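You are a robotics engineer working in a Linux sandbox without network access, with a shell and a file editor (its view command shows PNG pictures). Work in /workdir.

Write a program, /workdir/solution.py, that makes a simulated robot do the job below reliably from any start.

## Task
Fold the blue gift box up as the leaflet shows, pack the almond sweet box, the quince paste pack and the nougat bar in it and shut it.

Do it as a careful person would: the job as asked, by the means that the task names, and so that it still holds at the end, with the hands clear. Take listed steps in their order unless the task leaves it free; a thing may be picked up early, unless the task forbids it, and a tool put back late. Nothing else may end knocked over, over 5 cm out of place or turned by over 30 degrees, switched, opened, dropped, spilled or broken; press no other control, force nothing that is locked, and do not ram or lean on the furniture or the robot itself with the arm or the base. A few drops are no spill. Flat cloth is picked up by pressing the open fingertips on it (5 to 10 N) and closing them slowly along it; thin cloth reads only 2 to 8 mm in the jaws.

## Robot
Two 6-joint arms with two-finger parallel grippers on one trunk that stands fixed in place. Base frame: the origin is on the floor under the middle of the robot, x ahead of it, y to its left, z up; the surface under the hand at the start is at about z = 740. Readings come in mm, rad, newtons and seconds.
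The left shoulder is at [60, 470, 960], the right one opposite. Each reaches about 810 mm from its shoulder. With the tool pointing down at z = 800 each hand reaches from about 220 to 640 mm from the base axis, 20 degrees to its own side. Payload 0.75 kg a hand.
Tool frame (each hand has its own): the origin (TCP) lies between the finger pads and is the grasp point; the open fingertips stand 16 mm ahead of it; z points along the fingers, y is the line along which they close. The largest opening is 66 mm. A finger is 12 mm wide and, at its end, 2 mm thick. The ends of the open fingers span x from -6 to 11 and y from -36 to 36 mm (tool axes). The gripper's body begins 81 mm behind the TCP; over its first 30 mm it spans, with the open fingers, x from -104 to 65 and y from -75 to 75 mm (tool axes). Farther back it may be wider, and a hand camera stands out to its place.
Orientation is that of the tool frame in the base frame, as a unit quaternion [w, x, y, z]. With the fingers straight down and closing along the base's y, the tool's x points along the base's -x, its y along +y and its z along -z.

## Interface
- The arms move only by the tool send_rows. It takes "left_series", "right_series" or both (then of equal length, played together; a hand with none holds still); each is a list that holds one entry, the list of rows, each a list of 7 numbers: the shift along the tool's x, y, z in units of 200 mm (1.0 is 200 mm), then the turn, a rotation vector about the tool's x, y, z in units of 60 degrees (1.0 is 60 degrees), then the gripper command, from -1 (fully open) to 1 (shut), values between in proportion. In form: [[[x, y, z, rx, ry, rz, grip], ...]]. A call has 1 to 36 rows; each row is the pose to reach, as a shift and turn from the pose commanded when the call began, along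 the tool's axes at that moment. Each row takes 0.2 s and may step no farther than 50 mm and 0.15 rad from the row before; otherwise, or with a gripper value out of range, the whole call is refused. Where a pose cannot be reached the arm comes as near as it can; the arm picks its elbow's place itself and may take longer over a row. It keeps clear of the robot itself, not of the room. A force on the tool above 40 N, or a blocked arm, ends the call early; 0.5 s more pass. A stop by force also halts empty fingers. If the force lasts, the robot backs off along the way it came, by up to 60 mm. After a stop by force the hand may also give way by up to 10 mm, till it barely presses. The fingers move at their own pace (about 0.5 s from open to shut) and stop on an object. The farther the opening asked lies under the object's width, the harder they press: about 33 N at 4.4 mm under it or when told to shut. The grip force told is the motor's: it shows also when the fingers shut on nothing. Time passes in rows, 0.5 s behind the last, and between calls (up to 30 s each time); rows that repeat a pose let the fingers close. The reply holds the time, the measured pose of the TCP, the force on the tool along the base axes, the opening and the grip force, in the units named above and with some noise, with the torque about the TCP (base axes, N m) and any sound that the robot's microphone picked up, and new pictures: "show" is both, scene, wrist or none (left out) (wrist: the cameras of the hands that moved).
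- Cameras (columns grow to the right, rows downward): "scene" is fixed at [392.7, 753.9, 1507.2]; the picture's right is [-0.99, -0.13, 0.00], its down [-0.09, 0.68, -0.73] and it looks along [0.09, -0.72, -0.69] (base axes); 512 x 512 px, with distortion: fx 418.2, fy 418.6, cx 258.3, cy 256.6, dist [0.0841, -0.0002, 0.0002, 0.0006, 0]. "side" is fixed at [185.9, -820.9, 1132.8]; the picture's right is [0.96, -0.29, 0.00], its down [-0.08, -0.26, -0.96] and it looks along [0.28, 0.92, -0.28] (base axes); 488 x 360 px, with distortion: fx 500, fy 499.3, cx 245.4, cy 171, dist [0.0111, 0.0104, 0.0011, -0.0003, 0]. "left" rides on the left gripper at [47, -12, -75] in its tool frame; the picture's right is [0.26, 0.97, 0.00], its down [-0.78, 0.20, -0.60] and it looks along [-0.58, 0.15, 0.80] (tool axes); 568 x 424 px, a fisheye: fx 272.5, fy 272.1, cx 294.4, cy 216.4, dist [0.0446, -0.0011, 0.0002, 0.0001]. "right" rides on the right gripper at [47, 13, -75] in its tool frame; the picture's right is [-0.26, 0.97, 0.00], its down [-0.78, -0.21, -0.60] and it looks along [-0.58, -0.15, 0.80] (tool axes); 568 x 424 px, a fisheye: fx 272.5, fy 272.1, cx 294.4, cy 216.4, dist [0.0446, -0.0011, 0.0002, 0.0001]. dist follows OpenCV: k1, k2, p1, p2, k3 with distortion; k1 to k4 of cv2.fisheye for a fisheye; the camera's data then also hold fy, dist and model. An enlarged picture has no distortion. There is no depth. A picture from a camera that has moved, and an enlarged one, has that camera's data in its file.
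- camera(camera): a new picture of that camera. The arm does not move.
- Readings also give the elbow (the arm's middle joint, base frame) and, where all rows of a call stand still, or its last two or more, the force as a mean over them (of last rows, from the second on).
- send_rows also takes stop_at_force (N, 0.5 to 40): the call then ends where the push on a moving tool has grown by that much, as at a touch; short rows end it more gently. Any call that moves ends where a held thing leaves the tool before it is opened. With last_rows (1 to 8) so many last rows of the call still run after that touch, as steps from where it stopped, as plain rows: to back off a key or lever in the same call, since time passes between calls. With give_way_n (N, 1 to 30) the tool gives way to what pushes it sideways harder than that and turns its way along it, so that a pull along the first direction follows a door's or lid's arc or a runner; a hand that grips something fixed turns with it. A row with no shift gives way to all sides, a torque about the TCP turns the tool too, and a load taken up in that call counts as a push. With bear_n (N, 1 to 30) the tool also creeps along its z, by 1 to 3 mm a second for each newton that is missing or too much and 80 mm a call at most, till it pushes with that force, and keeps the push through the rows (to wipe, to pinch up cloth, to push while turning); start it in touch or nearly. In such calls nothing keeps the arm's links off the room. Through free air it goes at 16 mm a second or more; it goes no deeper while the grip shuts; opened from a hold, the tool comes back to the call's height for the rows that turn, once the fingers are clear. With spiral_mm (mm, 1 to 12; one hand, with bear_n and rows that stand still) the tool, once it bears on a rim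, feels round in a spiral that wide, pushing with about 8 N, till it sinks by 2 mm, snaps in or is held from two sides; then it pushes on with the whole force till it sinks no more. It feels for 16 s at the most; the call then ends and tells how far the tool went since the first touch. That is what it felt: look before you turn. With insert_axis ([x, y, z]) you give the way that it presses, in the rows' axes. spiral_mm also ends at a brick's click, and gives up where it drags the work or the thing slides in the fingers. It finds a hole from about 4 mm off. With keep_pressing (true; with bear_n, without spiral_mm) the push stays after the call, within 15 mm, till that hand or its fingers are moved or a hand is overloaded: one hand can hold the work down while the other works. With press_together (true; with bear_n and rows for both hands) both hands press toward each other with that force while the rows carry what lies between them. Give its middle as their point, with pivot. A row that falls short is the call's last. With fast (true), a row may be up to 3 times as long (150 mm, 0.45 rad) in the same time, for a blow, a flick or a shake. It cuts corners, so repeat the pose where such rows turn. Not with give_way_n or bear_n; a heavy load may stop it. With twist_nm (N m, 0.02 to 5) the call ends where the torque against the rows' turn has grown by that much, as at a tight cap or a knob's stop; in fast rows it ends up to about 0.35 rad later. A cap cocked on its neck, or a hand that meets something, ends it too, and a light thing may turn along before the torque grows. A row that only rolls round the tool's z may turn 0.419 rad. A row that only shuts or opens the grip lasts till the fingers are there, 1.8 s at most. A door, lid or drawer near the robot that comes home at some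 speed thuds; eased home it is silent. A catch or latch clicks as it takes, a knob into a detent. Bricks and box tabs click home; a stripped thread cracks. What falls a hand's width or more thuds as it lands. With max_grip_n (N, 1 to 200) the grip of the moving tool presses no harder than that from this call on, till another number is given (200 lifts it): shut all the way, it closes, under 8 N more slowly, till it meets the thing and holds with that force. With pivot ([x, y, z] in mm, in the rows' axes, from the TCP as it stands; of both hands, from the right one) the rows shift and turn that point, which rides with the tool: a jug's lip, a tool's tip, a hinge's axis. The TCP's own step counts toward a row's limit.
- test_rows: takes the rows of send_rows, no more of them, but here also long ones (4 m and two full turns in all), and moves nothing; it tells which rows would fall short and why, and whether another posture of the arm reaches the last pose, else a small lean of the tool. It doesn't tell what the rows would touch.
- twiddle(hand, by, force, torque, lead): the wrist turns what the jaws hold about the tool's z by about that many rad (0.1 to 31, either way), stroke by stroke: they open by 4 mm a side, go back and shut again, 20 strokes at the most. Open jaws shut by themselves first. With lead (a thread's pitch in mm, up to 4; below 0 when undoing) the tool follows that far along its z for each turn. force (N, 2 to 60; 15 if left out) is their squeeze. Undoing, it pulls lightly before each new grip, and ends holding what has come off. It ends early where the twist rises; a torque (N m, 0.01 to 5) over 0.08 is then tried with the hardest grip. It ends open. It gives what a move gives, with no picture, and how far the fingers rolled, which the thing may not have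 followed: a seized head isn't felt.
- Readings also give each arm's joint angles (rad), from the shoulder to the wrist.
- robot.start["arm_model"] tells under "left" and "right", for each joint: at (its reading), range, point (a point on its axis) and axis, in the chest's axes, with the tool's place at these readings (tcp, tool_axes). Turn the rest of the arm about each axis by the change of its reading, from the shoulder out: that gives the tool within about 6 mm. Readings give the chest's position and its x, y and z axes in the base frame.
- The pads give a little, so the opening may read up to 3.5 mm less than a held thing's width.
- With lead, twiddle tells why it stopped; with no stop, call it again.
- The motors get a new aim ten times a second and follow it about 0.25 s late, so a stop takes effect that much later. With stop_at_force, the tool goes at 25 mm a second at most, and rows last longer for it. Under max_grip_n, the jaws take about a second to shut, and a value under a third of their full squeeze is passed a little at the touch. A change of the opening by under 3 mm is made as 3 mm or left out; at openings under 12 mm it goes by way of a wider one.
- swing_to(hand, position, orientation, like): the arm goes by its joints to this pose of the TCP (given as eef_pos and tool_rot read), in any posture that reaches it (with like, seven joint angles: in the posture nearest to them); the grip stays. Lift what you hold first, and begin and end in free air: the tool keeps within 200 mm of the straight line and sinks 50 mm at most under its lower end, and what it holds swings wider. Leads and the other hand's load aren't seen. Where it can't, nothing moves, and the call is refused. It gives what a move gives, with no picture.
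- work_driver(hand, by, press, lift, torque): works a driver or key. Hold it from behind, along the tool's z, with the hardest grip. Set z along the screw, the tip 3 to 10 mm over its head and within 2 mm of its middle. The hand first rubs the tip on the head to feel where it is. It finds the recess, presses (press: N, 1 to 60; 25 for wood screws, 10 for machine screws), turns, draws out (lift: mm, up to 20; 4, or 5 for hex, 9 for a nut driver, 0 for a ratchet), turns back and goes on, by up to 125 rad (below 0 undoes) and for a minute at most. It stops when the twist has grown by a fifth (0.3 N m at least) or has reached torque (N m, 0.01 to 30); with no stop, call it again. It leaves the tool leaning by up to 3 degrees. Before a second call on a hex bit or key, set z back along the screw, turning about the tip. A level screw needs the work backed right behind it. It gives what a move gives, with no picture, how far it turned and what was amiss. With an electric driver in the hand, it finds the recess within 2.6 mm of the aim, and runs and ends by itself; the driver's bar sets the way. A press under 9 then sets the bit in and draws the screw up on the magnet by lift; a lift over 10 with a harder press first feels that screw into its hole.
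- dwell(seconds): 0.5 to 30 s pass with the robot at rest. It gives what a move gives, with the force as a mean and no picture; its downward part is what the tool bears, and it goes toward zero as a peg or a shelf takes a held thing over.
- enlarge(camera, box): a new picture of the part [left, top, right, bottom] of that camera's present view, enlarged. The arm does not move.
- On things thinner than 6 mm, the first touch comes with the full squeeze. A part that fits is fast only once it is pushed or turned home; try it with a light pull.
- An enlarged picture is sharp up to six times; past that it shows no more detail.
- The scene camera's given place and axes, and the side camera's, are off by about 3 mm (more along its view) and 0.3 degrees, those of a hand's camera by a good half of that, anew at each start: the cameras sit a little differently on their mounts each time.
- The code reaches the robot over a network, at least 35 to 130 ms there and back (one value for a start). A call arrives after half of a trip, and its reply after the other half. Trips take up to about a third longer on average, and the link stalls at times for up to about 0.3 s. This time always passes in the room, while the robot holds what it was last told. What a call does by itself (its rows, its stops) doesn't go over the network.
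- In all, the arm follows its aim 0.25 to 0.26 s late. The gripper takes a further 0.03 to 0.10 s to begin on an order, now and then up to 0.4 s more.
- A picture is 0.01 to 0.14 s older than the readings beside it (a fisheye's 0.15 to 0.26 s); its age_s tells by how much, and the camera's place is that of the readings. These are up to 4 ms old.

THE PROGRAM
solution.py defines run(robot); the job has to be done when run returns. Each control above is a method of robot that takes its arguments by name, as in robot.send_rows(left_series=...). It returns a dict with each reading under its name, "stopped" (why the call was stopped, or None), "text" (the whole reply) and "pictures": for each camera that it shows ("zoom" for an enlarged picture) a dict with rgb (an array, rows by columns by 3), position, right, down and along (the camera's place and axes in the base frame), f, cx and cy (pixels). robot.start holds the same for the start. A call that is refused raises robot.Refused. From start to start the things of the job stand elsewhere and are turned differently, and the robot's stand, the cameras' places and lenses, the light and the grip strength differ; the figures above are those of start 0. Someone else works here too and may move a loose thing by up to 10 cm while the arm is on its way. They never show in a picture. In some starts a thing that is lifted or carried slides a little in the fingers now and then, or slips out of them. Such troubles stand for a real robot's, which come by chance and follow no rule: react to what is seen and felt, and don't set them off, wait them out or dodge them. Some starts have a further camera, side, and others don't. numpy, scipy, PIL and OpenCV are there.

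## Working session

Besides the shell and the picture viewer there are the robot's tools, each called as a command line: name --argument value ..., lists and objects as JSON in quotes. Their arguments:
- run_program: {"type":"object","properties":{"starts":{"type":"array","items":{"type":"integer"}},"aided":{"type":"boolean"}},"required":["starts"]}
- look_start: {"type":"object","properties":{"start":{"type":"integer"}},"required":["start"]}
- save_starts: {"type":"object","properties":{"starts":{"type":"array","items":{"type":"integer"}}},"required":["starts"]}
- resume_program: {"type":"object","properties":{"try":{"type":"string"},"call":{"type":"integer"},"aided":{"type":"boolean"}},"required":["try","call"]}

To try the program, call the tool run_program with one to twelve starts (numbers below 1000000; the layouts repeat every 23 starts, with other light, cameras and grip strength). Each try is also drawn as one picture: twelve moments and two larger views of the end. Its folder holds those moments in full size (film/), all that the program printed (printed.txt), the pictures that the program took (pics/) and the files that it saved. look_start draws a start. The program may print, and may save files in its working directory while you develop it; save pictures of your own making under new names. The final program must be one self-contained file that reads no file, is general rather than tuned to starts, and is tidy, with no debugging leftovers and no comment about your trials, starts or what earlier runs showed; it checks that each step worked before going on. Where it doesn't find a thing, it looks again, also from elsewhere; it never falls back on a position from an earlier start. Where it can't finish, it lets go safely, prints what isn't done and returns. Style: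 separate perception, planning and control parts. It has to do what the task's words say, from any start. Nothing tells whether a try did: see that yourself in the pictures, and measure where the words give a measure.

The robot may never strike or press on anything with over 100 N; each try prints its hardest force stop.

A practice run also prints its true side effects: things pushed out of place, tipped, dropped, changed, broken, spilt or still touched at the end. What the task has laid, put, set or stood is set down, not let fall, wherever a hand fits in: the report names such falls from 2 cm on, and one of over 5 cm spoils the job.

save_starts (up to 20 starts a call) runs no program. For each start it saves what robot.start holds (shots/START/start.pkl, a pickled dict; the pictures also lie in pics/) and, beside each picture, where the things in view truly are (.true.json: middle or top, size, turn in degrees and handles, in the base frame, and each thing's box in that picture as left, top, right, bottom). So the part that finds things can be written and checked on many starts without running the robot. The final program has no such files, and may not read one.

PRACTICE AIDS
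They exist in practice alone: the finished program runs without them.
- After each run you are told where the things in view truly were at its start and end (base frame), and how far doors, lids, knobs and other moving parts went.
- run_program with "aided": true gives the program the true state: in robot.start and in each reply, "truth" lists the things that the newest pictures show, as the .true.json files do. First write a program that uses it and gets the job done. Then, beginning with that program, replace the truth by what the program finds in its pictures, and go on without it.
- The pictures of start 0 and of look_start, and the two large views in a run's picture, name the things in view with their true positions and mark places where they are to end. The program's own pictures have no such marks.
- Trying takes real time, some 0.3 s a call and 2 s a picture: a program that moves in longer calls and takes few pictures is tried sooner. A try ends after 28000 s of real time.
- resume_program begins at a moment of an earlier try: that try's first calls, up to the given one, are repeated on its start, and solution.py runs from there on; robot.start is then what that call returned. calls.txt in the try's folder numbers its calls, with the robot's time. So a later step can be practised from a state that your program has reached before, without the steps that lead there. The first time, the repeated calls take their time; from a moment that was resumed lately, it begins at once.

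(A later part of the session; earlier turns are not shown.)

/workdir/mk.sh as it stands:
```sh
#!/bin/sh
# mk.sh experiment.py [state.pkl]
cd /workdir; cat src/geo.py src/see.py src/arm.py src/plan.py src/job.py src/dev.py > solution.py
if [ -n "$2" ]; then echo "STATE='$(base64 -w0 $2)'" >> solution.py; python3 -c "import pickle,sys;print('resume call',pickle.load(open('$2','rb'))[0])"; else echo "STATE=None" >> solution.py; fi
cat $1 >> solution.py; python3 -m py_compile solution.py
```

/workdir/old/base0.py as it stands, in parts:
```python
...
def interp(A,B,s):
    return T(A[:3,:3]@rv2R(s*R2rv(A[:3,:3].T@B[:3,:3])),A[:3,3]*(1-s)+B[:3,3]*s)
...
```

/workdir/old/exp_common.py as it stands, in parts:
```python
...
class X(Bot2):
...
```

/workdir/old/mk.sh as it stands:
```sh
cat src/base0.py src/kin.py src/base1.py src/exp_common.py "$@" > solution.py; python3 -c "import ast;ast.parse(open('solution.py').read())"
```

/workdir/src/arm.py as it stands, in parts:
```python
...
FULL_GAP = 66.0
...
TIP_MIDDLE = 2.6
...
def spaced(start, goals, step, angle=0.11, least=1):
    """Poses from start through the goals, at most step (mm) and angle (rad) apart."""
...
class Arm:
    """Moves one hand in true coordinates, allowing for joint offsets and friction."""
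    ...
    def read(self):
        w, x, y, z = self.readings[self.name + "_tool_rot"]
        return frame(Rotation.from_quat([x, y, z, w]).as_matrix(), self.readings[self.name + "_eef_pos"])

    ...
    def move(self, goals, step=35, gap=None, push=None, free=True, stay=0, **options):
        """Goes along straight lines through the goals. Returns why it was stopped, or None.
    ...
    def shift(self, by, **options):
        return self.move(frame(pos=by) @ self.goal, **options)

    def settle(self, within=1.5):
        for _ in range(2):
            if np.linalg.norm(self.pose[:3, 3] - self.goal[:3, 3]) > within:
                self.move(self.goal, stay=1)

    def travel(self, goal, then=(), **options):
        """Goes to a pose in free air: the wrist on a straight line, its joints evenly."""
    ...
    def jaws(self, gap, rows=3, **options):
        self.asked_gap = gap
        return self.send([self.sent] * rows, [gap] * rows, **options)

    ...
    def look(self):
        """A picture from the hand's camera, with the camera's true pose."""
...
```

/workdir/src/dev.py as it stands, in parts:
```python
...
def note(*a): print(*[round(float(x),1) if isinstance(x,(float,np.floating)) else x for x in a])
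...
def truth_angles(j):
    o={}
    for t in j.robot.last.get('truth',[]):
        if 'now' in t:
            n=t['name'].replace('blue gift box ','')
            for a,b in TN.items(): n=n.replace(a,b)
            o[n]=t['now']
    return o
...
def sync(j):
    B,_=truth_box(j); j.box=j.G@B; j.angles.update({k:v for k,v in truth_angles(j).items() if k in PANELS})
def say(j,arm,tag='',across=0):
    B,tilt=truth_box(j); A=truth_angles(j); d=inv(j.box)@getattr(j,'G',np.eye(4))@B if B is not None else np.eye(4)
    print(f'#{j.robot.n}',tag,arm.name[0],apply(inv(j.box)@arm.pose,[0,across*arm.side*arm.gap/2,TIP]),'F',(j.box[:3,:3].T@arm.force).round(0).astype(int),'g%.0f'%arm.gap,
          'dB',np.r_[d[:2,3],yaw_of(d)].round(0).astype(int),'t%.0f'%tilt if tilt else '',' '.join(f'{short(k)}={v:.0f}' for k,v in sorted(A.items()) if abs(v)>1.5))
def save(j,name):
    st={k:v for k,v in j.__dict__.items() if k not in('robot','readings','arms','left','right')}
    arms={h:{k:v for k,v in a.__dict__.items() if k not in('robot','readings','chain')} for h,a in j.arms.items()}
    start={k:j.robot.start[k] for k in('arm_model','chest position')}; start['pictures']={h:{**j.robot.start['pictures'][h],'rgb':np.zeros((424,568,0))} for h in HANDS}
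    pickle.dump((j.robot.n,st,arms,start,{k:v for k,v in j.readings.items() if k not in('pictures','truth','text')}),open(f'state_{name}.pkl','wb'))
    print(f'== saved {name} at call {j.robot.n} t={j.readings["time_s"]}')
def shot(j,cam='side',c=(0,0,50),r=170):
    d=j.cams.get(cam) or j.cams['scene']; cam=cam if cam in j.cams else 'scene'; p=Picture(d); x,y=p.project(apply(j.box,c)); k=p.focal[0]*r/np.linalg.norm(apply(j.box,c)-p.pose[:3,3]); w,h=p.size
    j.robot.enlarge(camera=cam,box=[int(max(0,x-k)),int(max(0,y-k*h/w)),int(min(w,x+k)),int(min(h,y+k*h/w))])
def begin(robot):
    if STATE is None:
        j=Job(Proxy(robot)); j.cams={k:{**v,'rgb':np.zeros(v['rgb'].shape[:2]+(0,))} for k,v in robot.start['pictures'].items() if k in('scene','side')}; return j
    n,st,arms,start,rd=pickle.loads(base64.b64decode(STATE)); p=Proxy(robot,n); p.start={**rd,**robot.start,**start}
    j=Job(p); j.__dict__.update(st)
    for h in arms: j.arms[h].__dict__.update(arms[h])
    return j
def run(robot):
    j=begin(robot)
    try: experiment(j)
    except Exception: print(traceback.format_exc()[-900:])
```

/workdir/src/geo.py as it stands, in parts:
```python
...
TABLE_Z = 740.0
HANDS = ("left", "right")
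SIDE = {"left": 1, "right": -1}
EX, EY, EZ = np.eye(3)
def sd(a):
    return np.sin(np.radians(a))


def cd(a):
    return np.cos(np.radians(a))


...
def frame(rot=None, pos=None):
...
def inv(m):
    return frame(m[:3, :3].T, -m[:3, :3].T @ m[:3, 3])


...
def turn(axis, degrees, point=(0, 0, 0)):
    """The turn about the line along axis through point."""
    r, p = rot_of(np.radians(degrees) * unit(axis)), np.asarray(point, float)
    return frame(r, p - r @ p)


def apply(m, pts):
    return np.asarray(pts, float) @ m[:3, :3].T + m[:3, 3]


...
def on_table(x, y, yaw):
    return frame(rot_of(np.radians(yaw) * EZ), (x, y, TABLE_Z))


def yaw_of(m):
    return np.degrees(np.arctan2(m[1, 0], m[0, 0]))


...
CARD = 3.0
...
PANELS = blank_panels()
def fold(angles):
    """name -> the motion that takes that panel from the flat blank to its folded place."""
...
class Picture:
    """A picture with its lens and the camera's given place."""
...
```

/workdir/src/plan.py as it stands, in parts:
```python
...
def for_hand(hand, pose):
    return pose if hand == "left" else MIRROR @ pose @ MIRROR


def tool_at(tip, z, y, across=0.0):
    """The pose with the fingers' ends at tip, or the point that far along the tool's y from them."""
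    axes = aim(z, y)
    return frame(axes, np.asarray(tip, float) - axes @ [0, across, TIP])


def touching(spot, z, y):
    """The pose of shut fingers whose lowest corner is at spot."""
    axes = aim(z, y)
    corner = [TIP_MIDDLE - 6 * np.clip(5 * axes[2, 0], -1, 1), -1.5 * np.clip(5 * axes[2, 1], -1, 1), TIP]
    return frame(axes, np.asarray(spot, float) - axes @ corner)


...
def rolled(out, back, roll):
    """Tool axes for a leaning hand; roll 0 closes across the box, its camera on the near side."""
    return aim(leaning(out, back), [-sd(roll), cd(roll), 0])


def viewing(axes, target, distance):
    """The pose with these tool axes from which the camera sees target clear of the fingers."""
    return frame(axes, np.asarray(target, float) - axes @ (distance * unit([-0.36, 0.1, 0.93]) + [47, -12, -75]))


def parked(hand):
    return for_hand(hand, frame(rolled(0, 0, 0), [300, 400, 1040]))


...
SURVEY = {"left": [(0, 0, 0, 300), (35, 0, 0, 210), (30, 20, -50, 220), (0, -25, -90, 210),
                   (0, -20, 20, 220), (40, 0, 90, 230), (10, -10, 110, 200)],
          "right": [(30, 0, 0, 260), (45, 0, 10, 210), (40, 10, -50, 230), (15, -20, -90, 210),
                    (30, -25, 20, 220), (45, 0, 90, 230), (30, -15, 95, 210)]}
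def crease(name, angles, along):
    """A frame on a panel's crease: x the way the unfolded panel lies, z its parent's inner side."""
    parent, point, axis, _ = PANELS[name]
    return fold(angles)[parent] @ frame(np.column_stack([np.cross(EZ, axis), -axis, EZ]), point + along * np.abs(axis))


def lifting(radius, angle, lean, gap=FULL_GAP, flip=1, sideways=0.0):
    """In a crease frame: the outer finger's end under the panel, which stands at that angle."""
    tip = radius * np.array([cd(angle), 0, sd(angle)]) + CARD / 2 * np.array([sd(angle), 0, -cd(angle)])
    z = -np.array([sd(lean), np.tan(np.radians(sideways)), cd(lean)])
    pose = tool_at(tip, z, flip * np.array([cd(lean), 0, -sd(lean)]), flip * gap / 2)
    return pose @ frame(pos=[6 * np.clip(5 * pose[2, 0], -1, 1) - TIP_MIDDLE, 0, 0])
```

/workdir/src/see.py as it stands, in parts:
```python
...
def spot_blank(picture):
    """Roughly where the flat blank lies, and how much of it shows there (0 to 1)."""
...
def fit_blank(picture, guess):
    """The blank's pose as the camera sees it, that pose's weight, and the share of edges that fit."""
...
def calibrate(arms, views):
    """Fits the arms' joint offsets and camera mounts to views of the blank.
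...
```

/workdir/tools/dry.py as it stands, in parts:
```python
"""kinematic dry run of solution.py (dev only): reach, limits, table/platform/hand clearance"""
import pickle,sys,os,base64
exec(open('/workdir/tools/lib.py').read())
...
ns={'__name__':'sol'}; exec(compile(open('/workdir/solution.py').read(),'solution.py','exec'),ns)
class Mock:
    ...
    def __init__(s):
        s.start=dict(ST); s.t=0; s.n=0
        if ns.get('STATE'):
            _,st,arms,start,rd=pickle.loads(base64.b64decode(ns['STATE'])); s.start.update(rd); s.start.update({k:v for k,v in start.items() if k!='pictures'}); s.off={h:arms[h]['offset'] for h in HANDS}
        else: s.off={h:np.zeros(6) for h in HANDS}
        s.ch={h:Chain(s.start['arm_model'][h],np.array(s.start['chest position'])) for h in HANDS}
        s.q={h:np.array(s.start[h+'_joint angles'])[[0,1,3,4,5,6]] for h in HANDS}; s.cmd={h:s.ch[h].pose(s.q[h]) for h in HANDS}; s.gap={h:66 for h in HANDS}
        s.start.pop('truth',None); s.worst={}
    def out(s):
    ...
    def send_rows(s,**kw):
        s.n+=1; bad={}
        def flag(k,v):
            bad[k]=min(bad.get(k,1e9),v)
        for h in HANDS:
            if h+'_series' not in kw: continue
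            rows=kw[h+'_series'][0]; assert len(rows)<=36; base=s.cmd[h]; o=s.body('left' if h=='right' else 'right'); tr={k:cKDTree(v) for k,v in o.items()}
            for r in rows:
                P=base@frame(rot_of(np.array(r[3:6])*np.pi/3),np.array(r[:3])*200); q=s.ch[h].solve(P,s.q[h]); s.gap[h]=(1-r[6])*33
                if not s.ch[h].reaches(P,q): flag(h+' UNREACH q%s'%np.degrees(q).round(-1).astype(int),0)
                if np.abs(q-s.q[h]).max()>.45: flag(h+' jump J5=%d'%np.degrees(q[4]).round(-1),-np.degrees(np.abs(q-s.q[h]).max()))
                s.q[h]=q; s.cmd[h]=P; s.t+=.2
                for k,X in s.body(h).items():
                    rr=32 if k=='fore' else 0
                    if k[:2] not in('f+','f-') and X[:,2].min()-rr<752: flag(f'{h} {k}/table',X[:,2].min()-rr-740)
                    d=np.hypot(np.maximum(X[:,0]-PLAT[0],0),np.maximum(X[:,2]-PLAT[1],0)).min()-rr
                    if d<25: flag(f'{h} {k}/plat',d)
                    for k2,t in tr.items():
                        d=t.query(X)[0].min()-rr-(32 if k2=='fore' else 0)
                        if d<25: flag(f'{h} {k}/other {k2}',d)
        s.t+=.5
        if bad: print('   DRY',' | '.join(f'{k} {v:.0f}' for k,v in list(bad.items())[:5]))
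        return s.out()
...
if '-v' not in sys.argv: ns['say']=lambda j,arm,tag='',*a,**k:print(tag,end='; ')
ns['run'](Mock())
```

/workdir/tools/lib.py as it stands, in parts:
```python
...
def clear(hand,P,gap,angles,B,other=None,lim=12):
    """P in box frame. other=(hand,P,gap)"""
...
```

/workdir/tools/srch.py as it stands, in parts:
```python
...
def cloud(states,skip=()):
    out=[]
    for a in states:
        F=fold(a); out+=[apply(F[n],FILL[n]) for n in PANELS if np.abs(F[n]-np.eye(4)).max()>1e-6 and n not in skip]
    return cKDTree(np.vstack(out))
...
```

View /workdir/view/a.png

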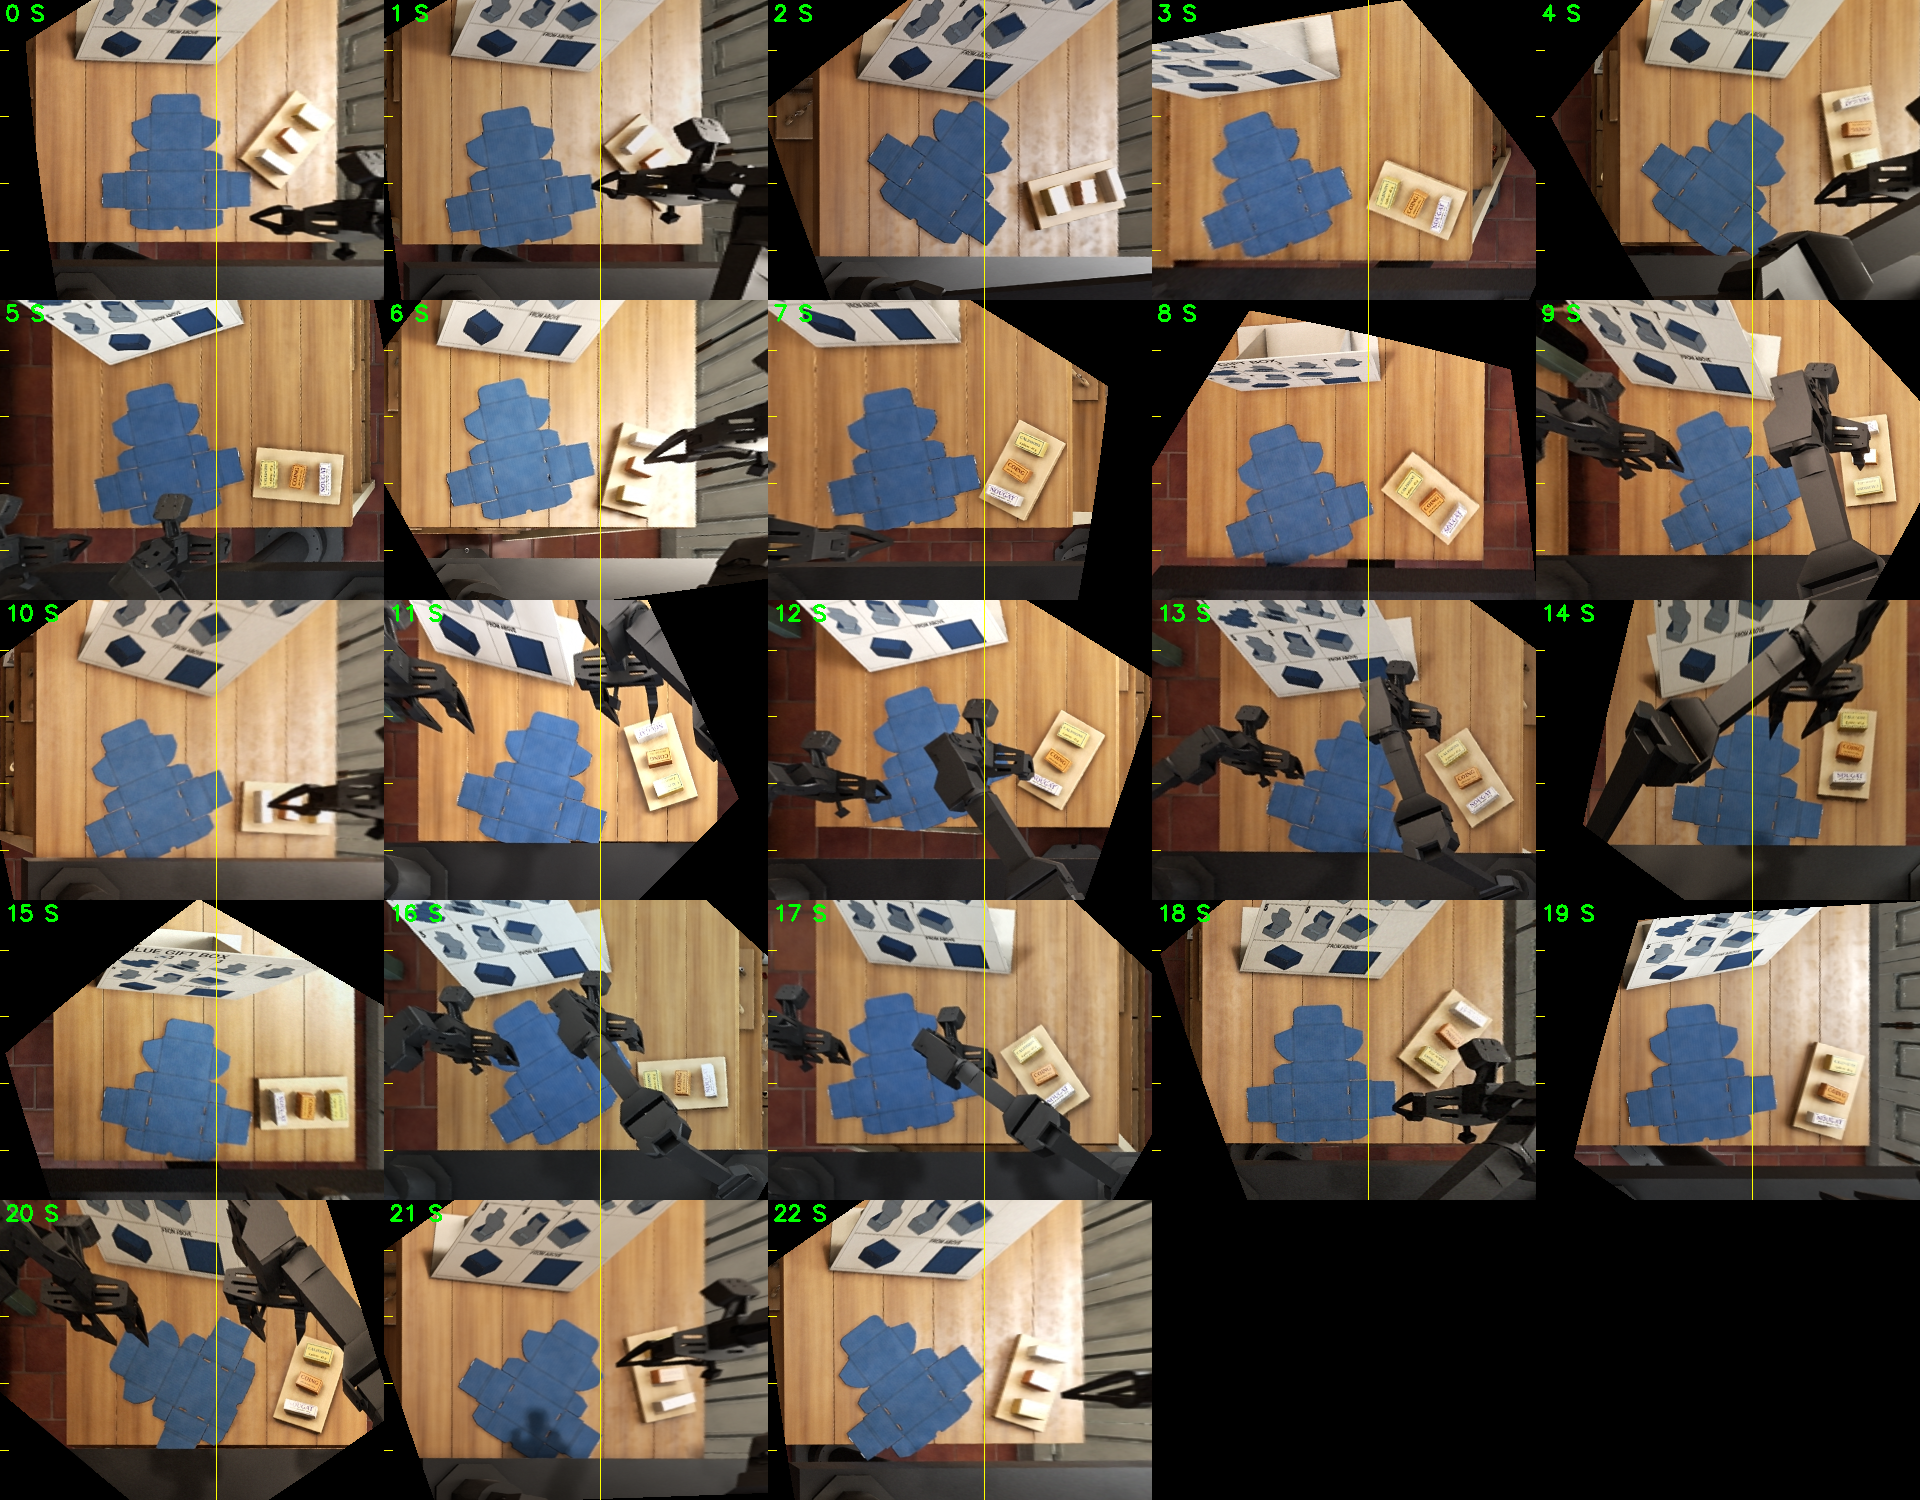

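```bash
cd /workdir; cat >> src/plan.py <<'E'


def raised(pose, by):
    return frame(pos=by * EZ) @ pose


def pressing(spot, lean, towards, roll):
    """Shut fingers on spot, the hand leaning towards one azimuth and its camera at another."""
    z = -np.array([sd(lean) * cd(towards), sd(lean) * sd(towards), cd(lean)])
    return touching(spot, z, np.cross(z, [cd(roll), sd(roll), 0]))


def gripping(name, angles, spot, along, flip=1):
    """The jaws on both faces of a panel: their ends at spot of the blank, pointing along it."""
    pose = tool_at([*spot, CARD / 2], [*along, 0], flip * EZ) @ frame(pos=[-TIP_MIDDLE, 0, 0])
    return fold(angles)[name] @ pose


def sweep(*keys, step=7):
    """Values from the first tuple through the others, none changing by more than step."""
    keys = np.array(keys, float).reshape(len(keys), -1)
    parts = [np.linspace(a, b, int(np.abs(b - a).max() / step) + 2)[1:] for a, b in zip(keys, keys[1:])]
    return np.squeeze(np.vstack(parts), axis=1) if keys.shape[1] == 1 else np.vstack(parts)


def headroom(box, angles, start, goal):
    """The height at which the fingers clear the box on the straight way between two poses."""
    folded = fold(angles)
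    points = np.vstack([apply(box @ folded[name], np.c_[outline, 0 * outline[:, 0]])
                        for name, (_, _, _, outline) in PANELS.items()])
    way = np.linspace(start[:2, 3], goal[:2, 3], 20)
    away = np.linalg.norm(points[:, None, :2] - way, axis=2).min(1)
    return max(TABLE_Z + 70, np.max(points[:, 2] + 45 - np.interp(away, [80, 110, 160, 220], [0, 75, 75, 300])))
E
cat > src/job.py <<'E'


# ---------------------------------------------------------------- the job
HOLD_FORCE = 20.0


class Job:
    def __init__(self, robot):
        self.robot, self.readings = robot, dict(robot.start)
        self.arms = {hand: Arm(robot, self.readings, hand) for hand in HANDS}
        self.left, self.right = self.arms["left"], self.arms["right"]
        self.box = on_table(350, 150, 0)
        self.angles = {}

    # ---- moves
    def fly(self, arm, goal, then=(), **options):
        """Takes a free hand to a pose, over the box."""
        height = headroom(self.box, self.angles, arm.goal, goal)
        if height > arm.goal[2, 3] + 5:
            arm.shift((height - arm.goal[2, 3]) * EZ)
        over = raised(goal, max(0, height - goal[2, 3]))
        arm.travel(over, then=[goal, *then], **options)

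    def park(self, arm):
        self.fly(arm, parked(arm.name), gap=FULL_GAP)

    def hold(self, arm, pose):
        """Presses the card to the table with shut fingers, so that it cannot slide."""
        pose = self.box @ pose
        self.fly(arm, raised(pose, 70), then=[raised(pose, 6)], gap=0)
        arm.move([pose, pose], push=[-2 * EZ, -HOLD_FORCE * EZ], step=3)

    def let_go(self, arm):
        arm.move([arm.goal, raised(arm.goal, 75)])

    def pry(self, arm, name, along, length, load, upto, sideways=0):
        """Lifts a flat panel by the friction of a finger's pad on its cut edge."""
        at = self.box @ crease(name, {}, along)
        out = at[:3, 0]

        def pose(radius, angle):
            return at @ lifting(radius, angle, 15, sideways=sideways)

        self.fly(arm, raised(pose(length + 7, 0), 8), gap=FULL_GAP)
        arm.settle()
        arm.move([raised(pose(length + d, 0), 1) for d in (6, 5, -1)],
                 push=[-3 * EZ, -3 * (out + EZ), -3 * (out + EZ)], step=3, stay=1)
        arm.goal = arm.pose
        arm.move(arm.goal, push=-load * out - 3 * EZ)
        at = frame(pos=(arm.pose - pose(length, 0))[:3, 3]) @ at
        arm.goal = arm.pose
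        arc = sweep(0, upto, step=4)
        arm.move([pose(length, a) for a in arc], step=6,
                 push=[at[:3, :3] @ turn(-EY, a)[:3, :3] @ [-load, 0, 1] for a in arc])
        return at

    def push_panel(self, arm, at, keys, force, gap, sideways=0):
        """Pushes a panel round its crease, through keys of (radius, angle, lean of the hand)."""
        way = sweep(*keys)
        arm.move([at @ lifting(r, a, lean, gap, sideways=sideways) for r, a, lean in way], step=9,
                 push=[at[:3, :3] @ turn(-EY, a)[:3, :3] @ [0, 0, force] for _, a, _ in way])

    def carry(self, arm, to):
        """Slides the box to another place by its front wall."""
        hold = gripping("front", self.angles, (-97, 35), (1, 0), -1)
        self.fly(arm, raised(self.box @ hold, 50), then=[self.box @ hold], gap=40)
        arm.jaws(0)
        arm.move([place @ hold for place in spaced(self.box, [to], 25, 0.1)], stay=1)
        self.box = to
        arm.jaws(30)
        self.let_go(arm)

    # ---- steps
    def survey(self):
        """Finds the blank, and calibrates both hands on it."""
        views = []
        self.park(self.right)
        for arm in (self.left, self.right):
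            for out, back, roll, distance in SURVEY[arm.name]:
                y = np.clip(self.box[1, 3] + 20, 140, 220) if arm is self.left else -np.clip(self.box[1, 3] - 80, 20, 110)
                spot = [380, y, TABLE_Z]
                arm.travel(for_hand(arm.name, viewing(rolled(out, back, roll), spot, distance)))
                picture = arm.look()
                seen, weight, share = fit_blank(picture, spot_blank(picture)[0])
                if share > 0.6:
                    views.append((picture, seen, weight, 0))
                    if len(views) == 1:
                        found = picture.pose @ seen
                        self.box = on_table(*found[:2, 3], yaw_of(found))
            self.park(arm)
        self.box, worst = calibrate(self.arms, views)
        note("views", len(views), np.array(worst), self.box[:2, 3], yaw_of(self.box))

    def lid_grip(self, back, slope, depth=90):
        return self.box @ gripping("lid", {"back": back, "lid": slope - back}, (120 + depth, 0), (-1, 0), -1)

    def bend_back(self):
        arm, out = self.left, self.box[:3, 0]
        # (back wall's angle, lid's slope, pull along the lid, push across the wall)
        way = sweep((12, 25, 0, 0), (35, 35, 3, 1.5), (55, 35, 3, 2), (60, 22, 2, 2), (90, 22, 0, 3),
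                    (141, 28, 0, 3))
        arm.move([self.lid_grip(b, s) for b, s, _, _ in way], step=10,
                 push=[pull * (cd(s) * out + sd(s) * EZ) + push * (cd(b) * EZ - sd(b) * out)
                       for b, s, pull, push in way])
        arm.move([self.lid_grip(b, s) for b, s in sweep((141, 28), (76, 20))], step=12)
        arm.jaws(24)
        arm.move(self.lid_grip(74, 18, 190), step=20)
        self.angles.update(back=72, lid=-56)

    def raise_front(self):
        arm = self.right
        self.hold(self.left, pressing([26, -70, CARD], 15, -100, 10))
        at = self.pry(arm, "front", 30, 62.8, 10, 50)
        self.push_panel(arm, at, [(62, 50, 15), (54, 70, 15)], 2.5, FULL_GAP)
        self.push_panel(arm, at, [(54, 70, 15), (50, 100, 20)], 2.5, FULL_GAP)
        arm.move([at @ lifting(r, a, 20) for r, a in sweep((50, 100), (62, 55), (85, 55))], step=15)
        self.angles.update(front=42)
        at = self.box @ crease("front", {}, 30)
        arm.move([at @ lifting(95, 50, 30, 0), at @ lifting(85, 14, 42, 0)], gap=0)
        self.push_panel(arm, at, [(85, 14, 42), (54, 22, 42), (50, 60, 42)], 0.5, 0)
        self.push_panel(arm, at, [(50, 60, 42), (50, 146, 42)], 2.5, 0)
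        arm.move([at @ lifting(r, a, 42, 0) for r, a in sweep((50, 146), (52, 80), (100, 70))], step=15)
        self.angles.update(front=84)
        self.let_go(self.left)

    def fold_ear(self, name, to=141):
        side, wall, _ = name.split()
        arm, end = self.left, 1 if wall == "back" else -1

        def pose(angle):
            spot = (end * 96.5, SIDE[side] * 123)
            return self.box @ gripping(name, {wall: 86, name: angle}, spot, (-end, 0), -1 if name == "left front ear" or name == "right back ear" or name == "right front ear" and 0 else 1)

        start = self.angles.get(name, 0)
        first = self.box @ fold(self.angles)[name] @ inv(self.box @ fold({wall: 86, name: start})[name]) @ pose(start)
        self.fly(arm, raised(first, 45), then=[first], gap=30)
        arm.move(pose(start), gap=0, stay=2)
        arm.move([pose(a) for a in sweep(start, to, step=12)], stay=1)
        arm.move([pose(a) for a in sweep(to, 90, step=12)])
        arm.jaws(22)
        self.let_go(arm)
        self.angles[name] = 89
E
python3 - <<'E'
exec(open('/workdir/tools/lib.py').read())
for n in('left front ear','left back ear','right front ear','right back ear'):
    side,wall,_=n.split(); end=1 if wall=='back' else -1
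    for fl in(1,-1):
        print(n,fl,[int(np.degrees(np.arctan2(*(-gripping(n,{wall:90,n:a},(end*96.5,SIDE[side]*123),(-end,0),fl)[[1,0],0])))) for a in(0,90,140)])
for fl in(1,-1): print('front',fl,-gripping('front',{'front':90},(-97,35),(1,0),fl)[:3,0])
print(gripping("lid", {"back": 12, "lid": 13}, (210, 0), (-1, 0), -1), crease('lid',{'back':12},0)@turn(-EY,13)@tool_at([90,0,0],-EX,-EZ)@frame(pos=[-TIP_MIDDLE,0,0]))
E
```

```text
left front ear 1 [-90, -180, 130]
left front ear -1 [90, 0, -49]
left back ear 1 [90, 180, -130]
left back ear -1 [-90, 0, 49]
right front ear 1 [-90, 0, 49]
right front ear -1 [90, 180, -130]
right back ear 1 [90, 0, -49]
right back ear -1 [-90, -180, 130]
front 1 [-0. -1. -0.]
front -1 [-0.  1. -0.]
[[  0.    0.4  -0.9 214.7]
 [  1.    0.    0.   -2.6]
 [  0.   -0.9  -0.4  59.5]
 [  0.    0.    0.    1. ]] [[  0.    0.4  -0.9 214.7]
 [  1.    0.    0.   -2.6]
 [  0.   -0.9  -0.4  59.5]
 [  0.    0.    0.    1. ]]
```

```bash
cd /workdir; python3 - <<'E'
s=open('src/job.py').read()
s=s.replace('''-1 if name == "left front ear" or name == "right back ear" or name == "right front ear" and 0 else 1)''','''-SIDE[side])''')
s=s.replace('''(-97, 35), (1, 0), -1)''','''(-97, 35), (1, 0))''')
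open('src/job.py','w').write(s)
s=open('src/dev.py').read()
s=s.replace('''def begin(robot):''','''_move=Arm.move; TRACE=set()
def move(self,goals,*a,**k):
    r=_move(self,goals,*a,**k)
    import inspect
    f=inspect.stack(0)[1]
    if f.function in TRACE: say(JOB,self,f'{f.function}:{f.lineno-f.frame.f_code.co_firstlineno}')
    return r
Arm.move=move
def trace(*n): TRACE.clear(); TRACE.update(n)
def dataset(j,name,views=((0,0,0),(35,0,0),(5,10,-75)),d=290,fixed=True):
    P=[]
    for v in views:
        j.fly(j.left,viewing(rolled(*v),apply(j.box,[15,0,30]),d),gap=66); P.append(j.left.look())
    if fixed: P.append(Picture(j.robot.camera(camera='scene')['pictures']['scene']))
    sync(j); pickle.dump(dict(pics=[p.__dict__ for p in P],box=j.box,angles=dict(j.angles),known=truth_angles(j)),open(f'data_{name}.pkl','wb')); say(j,j.left,'DATA '+name)
def begin(robot):''')
s=s.replace('''    j=begin(robot)
''','''    global JOB
    j=JOB=begin(robot)
''')
open('src/dev.py','w').write(s)
s=open('tools/dry.py').read()
s=s.replace('''                    for k2,t in tr.items():''','''                    j=ns['JOB']
                    if k[:2] not in('f+','f-'):
                        key=str(j.angles)
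                        if s.key!=key: s.key,s.tree=key,cloud([j.angles]) if any(abs(a)>3 for a in j.angles.values()) else None
                        if s.tree is not None:
                            d=s.tree.query(apply(inv(j.box),X))[0].min()-rr
                            if d<10: flag(f'{h} {k}/box',d)
                    d=np.hypot(np.maximum(X[:,1]-s.board,0),np.maximum(X[:,2]-772,0)).min()
                    if d<8: flag(f'{h} {k}/board',d)
                    for k2,t in tr.items():''')
s=s.replace("exec(open('/workdir/tools/lib.py').read())","exec(open('/workdir/tools/srch.py').read())")
s=s.replace("s.worst={}","s.key=None; s.board=float(os.environ.get('BOARD',10))")
s=s.replace("if bad: print('   DRY',","if bad: print('   DRY',[f.function+':%d'%(f.lineno-f.frame.f_code.co_firstlineno) for f in inspect.stack(0) if f.function not in('send_rows','send','move','g','run','<module>','shift','travel')][:2],")
s=s.replace("import pickle,sys,os,base64","import pickle,sys,os,base64,inspect")
s=s.replace("ns['run'](Mock())","m=Mock(); ns['run'](m); print('\\ntime',m.t)")
open('tools/dry.py','w').write(s)
E
cat > x/e11.py <<'E'
def experiment(j):
    L,R=j.left,j.right
    trace('bend_back','raise_front','push_panel','pry','fold_ear','carry')
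    j.bend_back(); j.let_go(R); j.park(R); dataset(j,'back'); save(j,'back')
    j.raise_front(); j.park(R); dataset(j,'front'); save(j,'front')
    j.carry(L,on_table(380,255,-10)); dataset(j,'carried',views=((0,0,0),(-20,0,0))); save(j,'carried')
    j.hold(R,pressing([0,-195,CARD],25,-100,180))
    for n in('left front ear','left back ear','right back ear','right front ear'):
        j.fold_ear(n); sync(j)
    j.let_go(R); j.park(R); dataset(j,'ears'); shot(j); save(j,'ears')
E
sh mk.sh x/e11.py runs/029_start0/state_grip.pkl; python3 tools/dry.py 2>&1 | tr ';' '\n' | grep -v '^ *[a-z_]*:[0-9]*$' | cut -c1-260
```

```text
resume call 73
 DATA back
 == saved back at call 90 t=30.199999999999942
   DRY ['fly:6', 'pry:8'] right f+/board 0
   DRY ['settle:3', 'pry:9'] right f+/board 0
   DRY ['pry:10', 'raise_front:3'] right f+/board 4
    DRY ['push_panel:3', 'raise_front:4'] right UNREACH q[  60   70   10    0   80 -120] 0
    DRY ['push_panel:3', 'raise_front:5'] right UNREACH q[  60   70   20    0   80 -120] 0 | right UNREACH q[  60   80   10    0   80 -120] 0 | right UNREACH q[  60   70   10    0   80 -120] 0 | right UNREACH q[  60   70   10   10   80 -120] 0 | right UNREACH 
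    DRY ['raise_front:6', 'experiment:4'] right UNREACH q[  60   70   10   10   70 -120] 0 | right f+/board 0 | right cam/board 0 | right UNREACH q[  60   70   50   10   80 -120] 0 | right f-/board 0
    DRY ['raise_front:9', 'experiment:4'] right UNREACH q[  50   40  100   80   20 -200] 0 | right jump J5=20 -35 | right f+/board 0 | right f-/board 0 | right rail/board 0
    DRY ['push_panel:3', 'raise_front:10'] right UNREACH q[  50   40   90   70   20 -190] 0 | right UNREACH q[  60   40   90   70   20 -190] 0 | right f+/board 3 | right rail/board 3 | right UNREACH q[  60   50   90   70   20 -180] 0
 DATA front
 == saved front at call 120 t=94.10000000000065
 DATA carried
 == saved carried at call 132 t=112.20000000000086
   DRY ['fly:6', 'hold:3'] right rail/other f- 19
    DRY ['fly:6', 'fold_ear:10'] left rail/box 3
    DRY ['fly:6', 'fold_ear:10'] left rail/box 1 | left rail/other rail 24
   DRY ['fold_ear:11', 'experiment:8'] left f+/other rail 25
    DRY ['fold_ear:12', 'experiment:8'] left f+/other rail 23 | left cam/other rail 5 | left rail/other rail 4
    DRY ['fold_ear:13', 'experiment:8'] left rail/other rail 3
    DRY ['jaws:2', 'fold_ear:14'] left rail/other rail 3
   DRY ['let_go:1', 'fold_ear:15'] left rail/other rail 13
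   DRY ['fly:6', 'fold_ear:10'] left hous/other wrist 9 | left hous/other fore 13 | left f+/other rail 20 | left rail/other rail 16 | left hous/other cam 24
   DRY ['fold_ear:11', 'experiment:8'] left f+/other rail 16 | left rail/other rail 20 | left hous/other wrist 4 | left hous/other fore 15
    DRY ['fold_ear:12', 'experiment:8'] left f+/other rail 18 | left rail/other rail 4 | left hous/other rail 5 | left hous/other wrist 3 | left hous/other fore 10
    DRY ['fold_ear:13', 'experiment:8'] left rail/other rail 4
    DRY ['jaws:2', 'fold_ear:14'] left rail/other rail 4
   DRY ['let_go:1', 'fold_ear:15'] left rail/other rail 11
   DRY ['let_go:1', 'experiment:9'] right rail/other rail 1
DATA ears
 == saved ears at call 171 t=198.8999999999978

time 198.8999999999978
```

```bash
cd /workdir; python3 - <<'E'
s=open('src/job.py').read()
a=s.index("    def raise_front"); 
s=s[:a]+'''    def raise_front(self):
        arm, how = self.right, dict(flip=-1, sideways=-12)
        self.hold(self.left, pressing([26, -70, CARD], 15, -110, 25))
        at = self.pry(arm, "front", 30, 62.8, 10, 50, **how)
        self.push_panel(arm, at, [(62, 50, 15), (54, 70, 25)], 2.5, FULL_GAP, **how)
        self.push_panel(arm, at, [(54, 70, 25), (50, 100, 32)], 2.5, FULL_GAP, **how)
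        arm.move([at @ lifting(r, a, 32, **how) for r, a in sweep((50, 100), (62, 55), (85, 55))], step=15)
        self.angles.update(front=42)
        at = self.box @ crease("front", {}, 30)
        arm.move([at @ lifting(95, 55, 32, 0, **how), at @ lifting(80, 22, 35, 0, **how)], gap=0)
        self.push_panel(arm, at, [(80, 22, 35), (54, 26, 35), (50, 60, 35)], 0.5, 0, **how)
        self.push_panel(arm, at, [(50, 60, 35), (50, 146, 38)], 2.5, 0, **how)
        arm.move([at @ lifting(r, a, 38, 0, **how) for r, a in sweep((50, 146), (52, 80), (100, 70))], step=15)
        self.angles.update(front=84)
        self.let_go(self.left)

    def fold_ear(self, name, to=141):
        side, wall, _ = name.split()
        arm, end = self.left, 1 if wall == "back" else -1

        def pose(angle, upright=86):
            spot = (end * 96.5, SIDE[side] * 123)
            return self.box @ gripping(name, {wall: upright, name: angle}, spot, (-end, 0), -SIDE[side])

        start = self.angles.get(name, 0)
        first = frame(pose(start)[:3, :3], pose(start, self.angles[wall])[:3, 3])
        self.fly(arm, raised(first, 45), then=[first], gap=36)
        arm.move(pose(start), gap=0, stay=2)
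        arm.move([pose(a) for a in sweep(start, to, step=12)], stay=1)
        arm.move([pose(a) for a in sweep(to, 90, step=12)])
        arm.jaws(22)
        self.let_go(arm)
        self.angles[name] = 89
'''
s=s.replace("upto, sideways=0):","upto, **how):").replace("15, sideways=sideways)","15, **how)").replace("gap, sideways=0):","gap, **how):").replace("gap, sideways=sideways)","gap, **how)")
open('src/job.py','w').write(s)
s=open('x/e11.py').read()
s=s.replace("    j.hold(R,pressing([0,-195,CARD],25,-100,180))\n","").replace("j.let_go(R); j.park(R); dataset(j,'ears')","dataset(j,'ears')")
open('x/e11.py','w').write(s)
E
cat > dry.sh <<'E'
python3 tools/dry.py "$@" 2>&1 | tr ';' '\n' | grep -v '^ *[a-z_]*:[0-9]*$' | grep -v '^ *$' | cut -c1-200
E
sh mk.sh x/e11.py runs/029_start0/state_grip.pkl; BOARD=-5 sh dry.sh; python3 - <<'E'
exec(open('/workdir/tools/lib.py').read())
print((crease("front", {}, 30)@lifting(63,0,15,flip=-1,sideways=-12))[:3])
E
```

```text
resume call 73
 DATA back
 == saved back at call 90 t=30.199999999999942
   DRY ['settle:3', 'pry:9'] right f-/board 3
    DRY ['raise_front:9', 'experiment:4'] right f-/board 3
 DATA front
 == saved front at call 118 t=81.30000000000048
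 DATA carried
 == saved carried at call 130 t=99.40000000000069
 DATA ears
 == saved ears at call 165 t=172.29999999999902
time 172.29999999999902
[[  0.1   1.    0.3 -92.1]
 [  1.    0.   -0.2  24.9]
 [ -0.2   0.3  -0.9  25.4]]
```

resume_program --try "029_start0" --call 73 --aided true

```text
start 0: the program ran to its end; ended at 233 s after 44 calls; force stops 0; side effects: none; picture: runs/031_start0/film.png
truly, at the start (base frame, mm): blue gift box middle [377.0, 130.0, 741.0], turned -90.0 degrees; almond sweet box middle [588.0, -241.0, 761.0], turned -126.0 degrees; blue gift box inside top [381.0, 130.0, 743.0], turned -90.0 degrees; quince paste pack middle [520.0, -186.0, 761.0], turned -135.0 degrees; nougat bar middle [457.0, -137.0, 762.0], turned -125.0 degrees; blue gift box front wall middle [289.0, 129.0, 741.0], turned to 0.0 degrees (shut 90.0, open 0.0); blue gift box left front ear middle [289.0, 239.0, 741.0], turned to -0.0 degrees (shut 90.0, open 0.0); blue gift box left outer wall middle [376.0, 250.0, 741.0], turned to -0.0 degrees (shut 90.0, open 0.0); blue gift box right front ear middle [291.0, 19.0, 741.0], turned to -0.0 degrees (shut 90.0, open 0.0); blue gift box back wall middle [465.0, 131.0, 741.0], turned to -0.0 degrees (shut 90.0, open 0.0); blue gift box right outer wall middle [378.0, 10.0, 741.0], turned to -0.0 degrees (shut 90.0, open 0.0); blue gift box left wall top middle [375.0, 285.0, 741.0], turned to 0.0 degrees (shut 90.0, open 0.0); blue gift box left back ear middle [462.0, 241.0, 741.0], turned to 0.0 degrees (shut 90.0, open 0.0); blue gift box right wall top middle [378.0, -25.0, 741.0], turned to 0.0 degrees (shut 90.0, open 0.0); blue gift box right back ear middle [464.0, 21.0,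 741.0], turned to 0.0 degrees (shut 90.0, open 0.0); blue gift box left inner wall middle [375.0, 319.0, 741.0], turned to 0.0 degrees (shut 90.0, open 0.0)
truly, at the end (base frame, mm): blue gift box middle [381.0, 166.0, 742.0], turned -7.0 degrees; almond sweet box middle [588.0, -241.0, 761.0], turned -126.0 degrees; blue gift box inside top [382.0, 170.0, 743.0], turned -7.0 degrees; quince paste pack middle [520.0, -186.0, 761.0], turned -135.0 degrees; nougat bar middle [457.0, -137.0, 762.0], turned -125.0 degrees; blue gift box lid middle [400.0, 309.0, 803.0], turned to -50.1 degrees (shut 90.0, open 0.0); blue gift box back wall middle [391.0, 238.0, 768.0], turned to 58.1 degrees (shut 90.0, open 0.0); blue gift box left lid wing middle [301.0, 322.0, 803.0], turned to 0.0 degrees (shut 90.0, open 0.0); blue gift box right lid wing middle [499.0, 296.0, 803.0], turned to 0.1 degrees (shut 90.0, open 0.0); blue gift box tuck flap middle [411.0, 390.0, 814.0], turned to -0.5 degrees (shut 90.0, open 0.0); blue gift box left back ear middle [282.0, 252.0, 767.0], turned to -0.9 degrees (shut 90.0, open 0.0); blue gift box right back ear middle [500.0, 224.0, 767.0], turned to -0.9 degrees (shut 90.0, open 0.0); blue gift box left outer wall middle [262.0, 181.0, 742.0], turned to 0.1 degrees (shut 90.0, open 0.0); blue gift box right outer wall middle [500.0, 150.0, 742.0], turned to 0.1 degrees (shut 90.0, open 0.0); blue gift box front wall middle [370.0, 79.0, 742.0], turned to -0.0 degrees (shut 90.0, open 0.0); blue gift box left wall top middle [228.0, 186.0, 742.0], turned to -0.0 degrees (shut 90.0, open 0.0)
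truly, parts that move: blue gift box front wall turns from 90 (shut) to 0 (open) degrees: 0 at the start, 0 to 0.2 on the way, -0 at the end; blue gift box left front ear turns from 90 (shut) to 0 (open) degrees: -0 at the start, -0 to 0.2 on the way, 0.2 at the end; blue gift box left outer wall turns from 90 (shut) to 0 (open) degrees: -0 at the start, -0 to 0.2 on the way, 0.1 at the end; blue gift box right front ear turns from 90 (shut) to 0 (open) degrees: -0 at the start, -0 to -0 on the way, 0 at the end; blue gift box back wall turns from 90 (shut) to 0 (open) degrees: -0 at the start, -0 to 138.2 on the way, 58.1 at the end; blue gift box right outer wall turns from 90 (shut) to 0 (open) degrees: -0 at the start, -0 to 0.1 on the way, 0.1 at the end; blue gift box left wall top turns from 90 (shut) to 0 (open) degrees: 0 at the start, 0 to 0 on the way, -0 at the end; blue gift box left back ear turns from 90 (shut) to 0 (open) degrees: 0 at the start, -5.3 to 0 on the way, -0.9 at the end
#74 bend_back:5 l [93.  -4.9 86.4] F [7 3 7] g2 dB [ 0 -1  0]  back=138 LBE=-5 lid=-111
#75 bend_back:8 l [156.5  -4.   95.6] F [0 3 2] g2 dB [ 0 -1  0]  back=79 lid=-59
#77 bend_back:10 l [252.7  -2.4 120. ] F [-2  4  2] g24 dB [ 0 -1  0]  back=61 lid=-49
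#90 DATA back l [ 82.5   4.3 207.4] F [ 3  5 -2] g66 dB [0 0 0]  back=60 lid=-49
== saved back at call 90 t=176.8
#95 pry:10 r [-88.4  20.6  11.8] F [-17   6  10] g66 dB [0 0 0]  back=60 lid=-49
#96 pry:13 r [-87.7  20.7  11.8] F [-22   5   4] g66 dB [1 0 0]  back=60 lid=-49
#97 pry:17 r [-60.3  36.4  49.3] F [-12   4   1] g66 dB [ 7  1 -3]  back=58 lid=-50
#98 push_panel:3 r [-40.1  25.7  76.3] F [14 -5 -2] g66 dB [ 6  1 -3]  back=58 lid=-50
#99 push_panel:3 r [-16.5  23.9  76.6] F [-3  1  2] g66 dB [ 6  1 -3]  back=58 lid=-50
#100 raise_front:6 r [-77.8  22.1  92.3] F [ 8 -2 -2] g66 dB [ 6  1 -3]  back=58 lid=-50
#101 raise_front:9 r [-131.6   22.5   30.6] F [1 0 2] g0 dB [ 6  1 -3]  back=58 lid=-50
#102 push_panel:3 r [-82.9  21.4  48.2] F [-8  3  2] g0 dB [ 6  1 -3]  back=58 lid=-50
#103 push_panel:3 r [-17.8  24.4  26.7] F [-9  3  3] g0 dB [ 6  0 -3]  back=58
#104 raise_front:12 r [-92.7  23.   98.3] F [ 8 -3 -2] g0 dB [ 6  0 -3]  back=58 lid=-50
#117 DATA front l [ 73.8   7.1 206.2] F [ 2  6 -2] g66 dB [0 0 0]  back=58 lid=-50
== saved front at call 117 t=232.9
Traceback (most recent call last):
  File "solution.py", line 903, in run
    try: experiment(j)
         ~~~~~~~~~~^^^
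  File "solution.py", line 911, in experiment
    j.carry(L,on_table(380,255,-10)); dataset(j,'carried',views=((0,0,0),(-20,0,0))); save(j,'carried')
    ~~~~~~~^^^^^^^^^^^^^^^^^^^^^^^^^
  File "solution.py", line 752, in carry
    self.fly(arm, raised(self.box @ hold, 50), then=[self.box @ hold], gap=40)
    ~~~~~~~~^^^^^^^^^^^^^^^^^^^^^^^^^^^^^^^^^^^^^^^^^^^^^^^^^^^^^^^^^^^^^^^^^^
  File "solution.py", line 708, in fly
    arm.travel(over, then=[goal, *then], **options)
    ~~~~~~~~~~^^^^^^^^^^^^^^^^^^^^^^^^^^^^^^^^^^^^^
  File "solution.py", line 560, in travel
    raise Trouble(f"the {self.name} arm does not reach where it has to go")
<run_path>.Trouble: the left arm does not reach where it has to go
```

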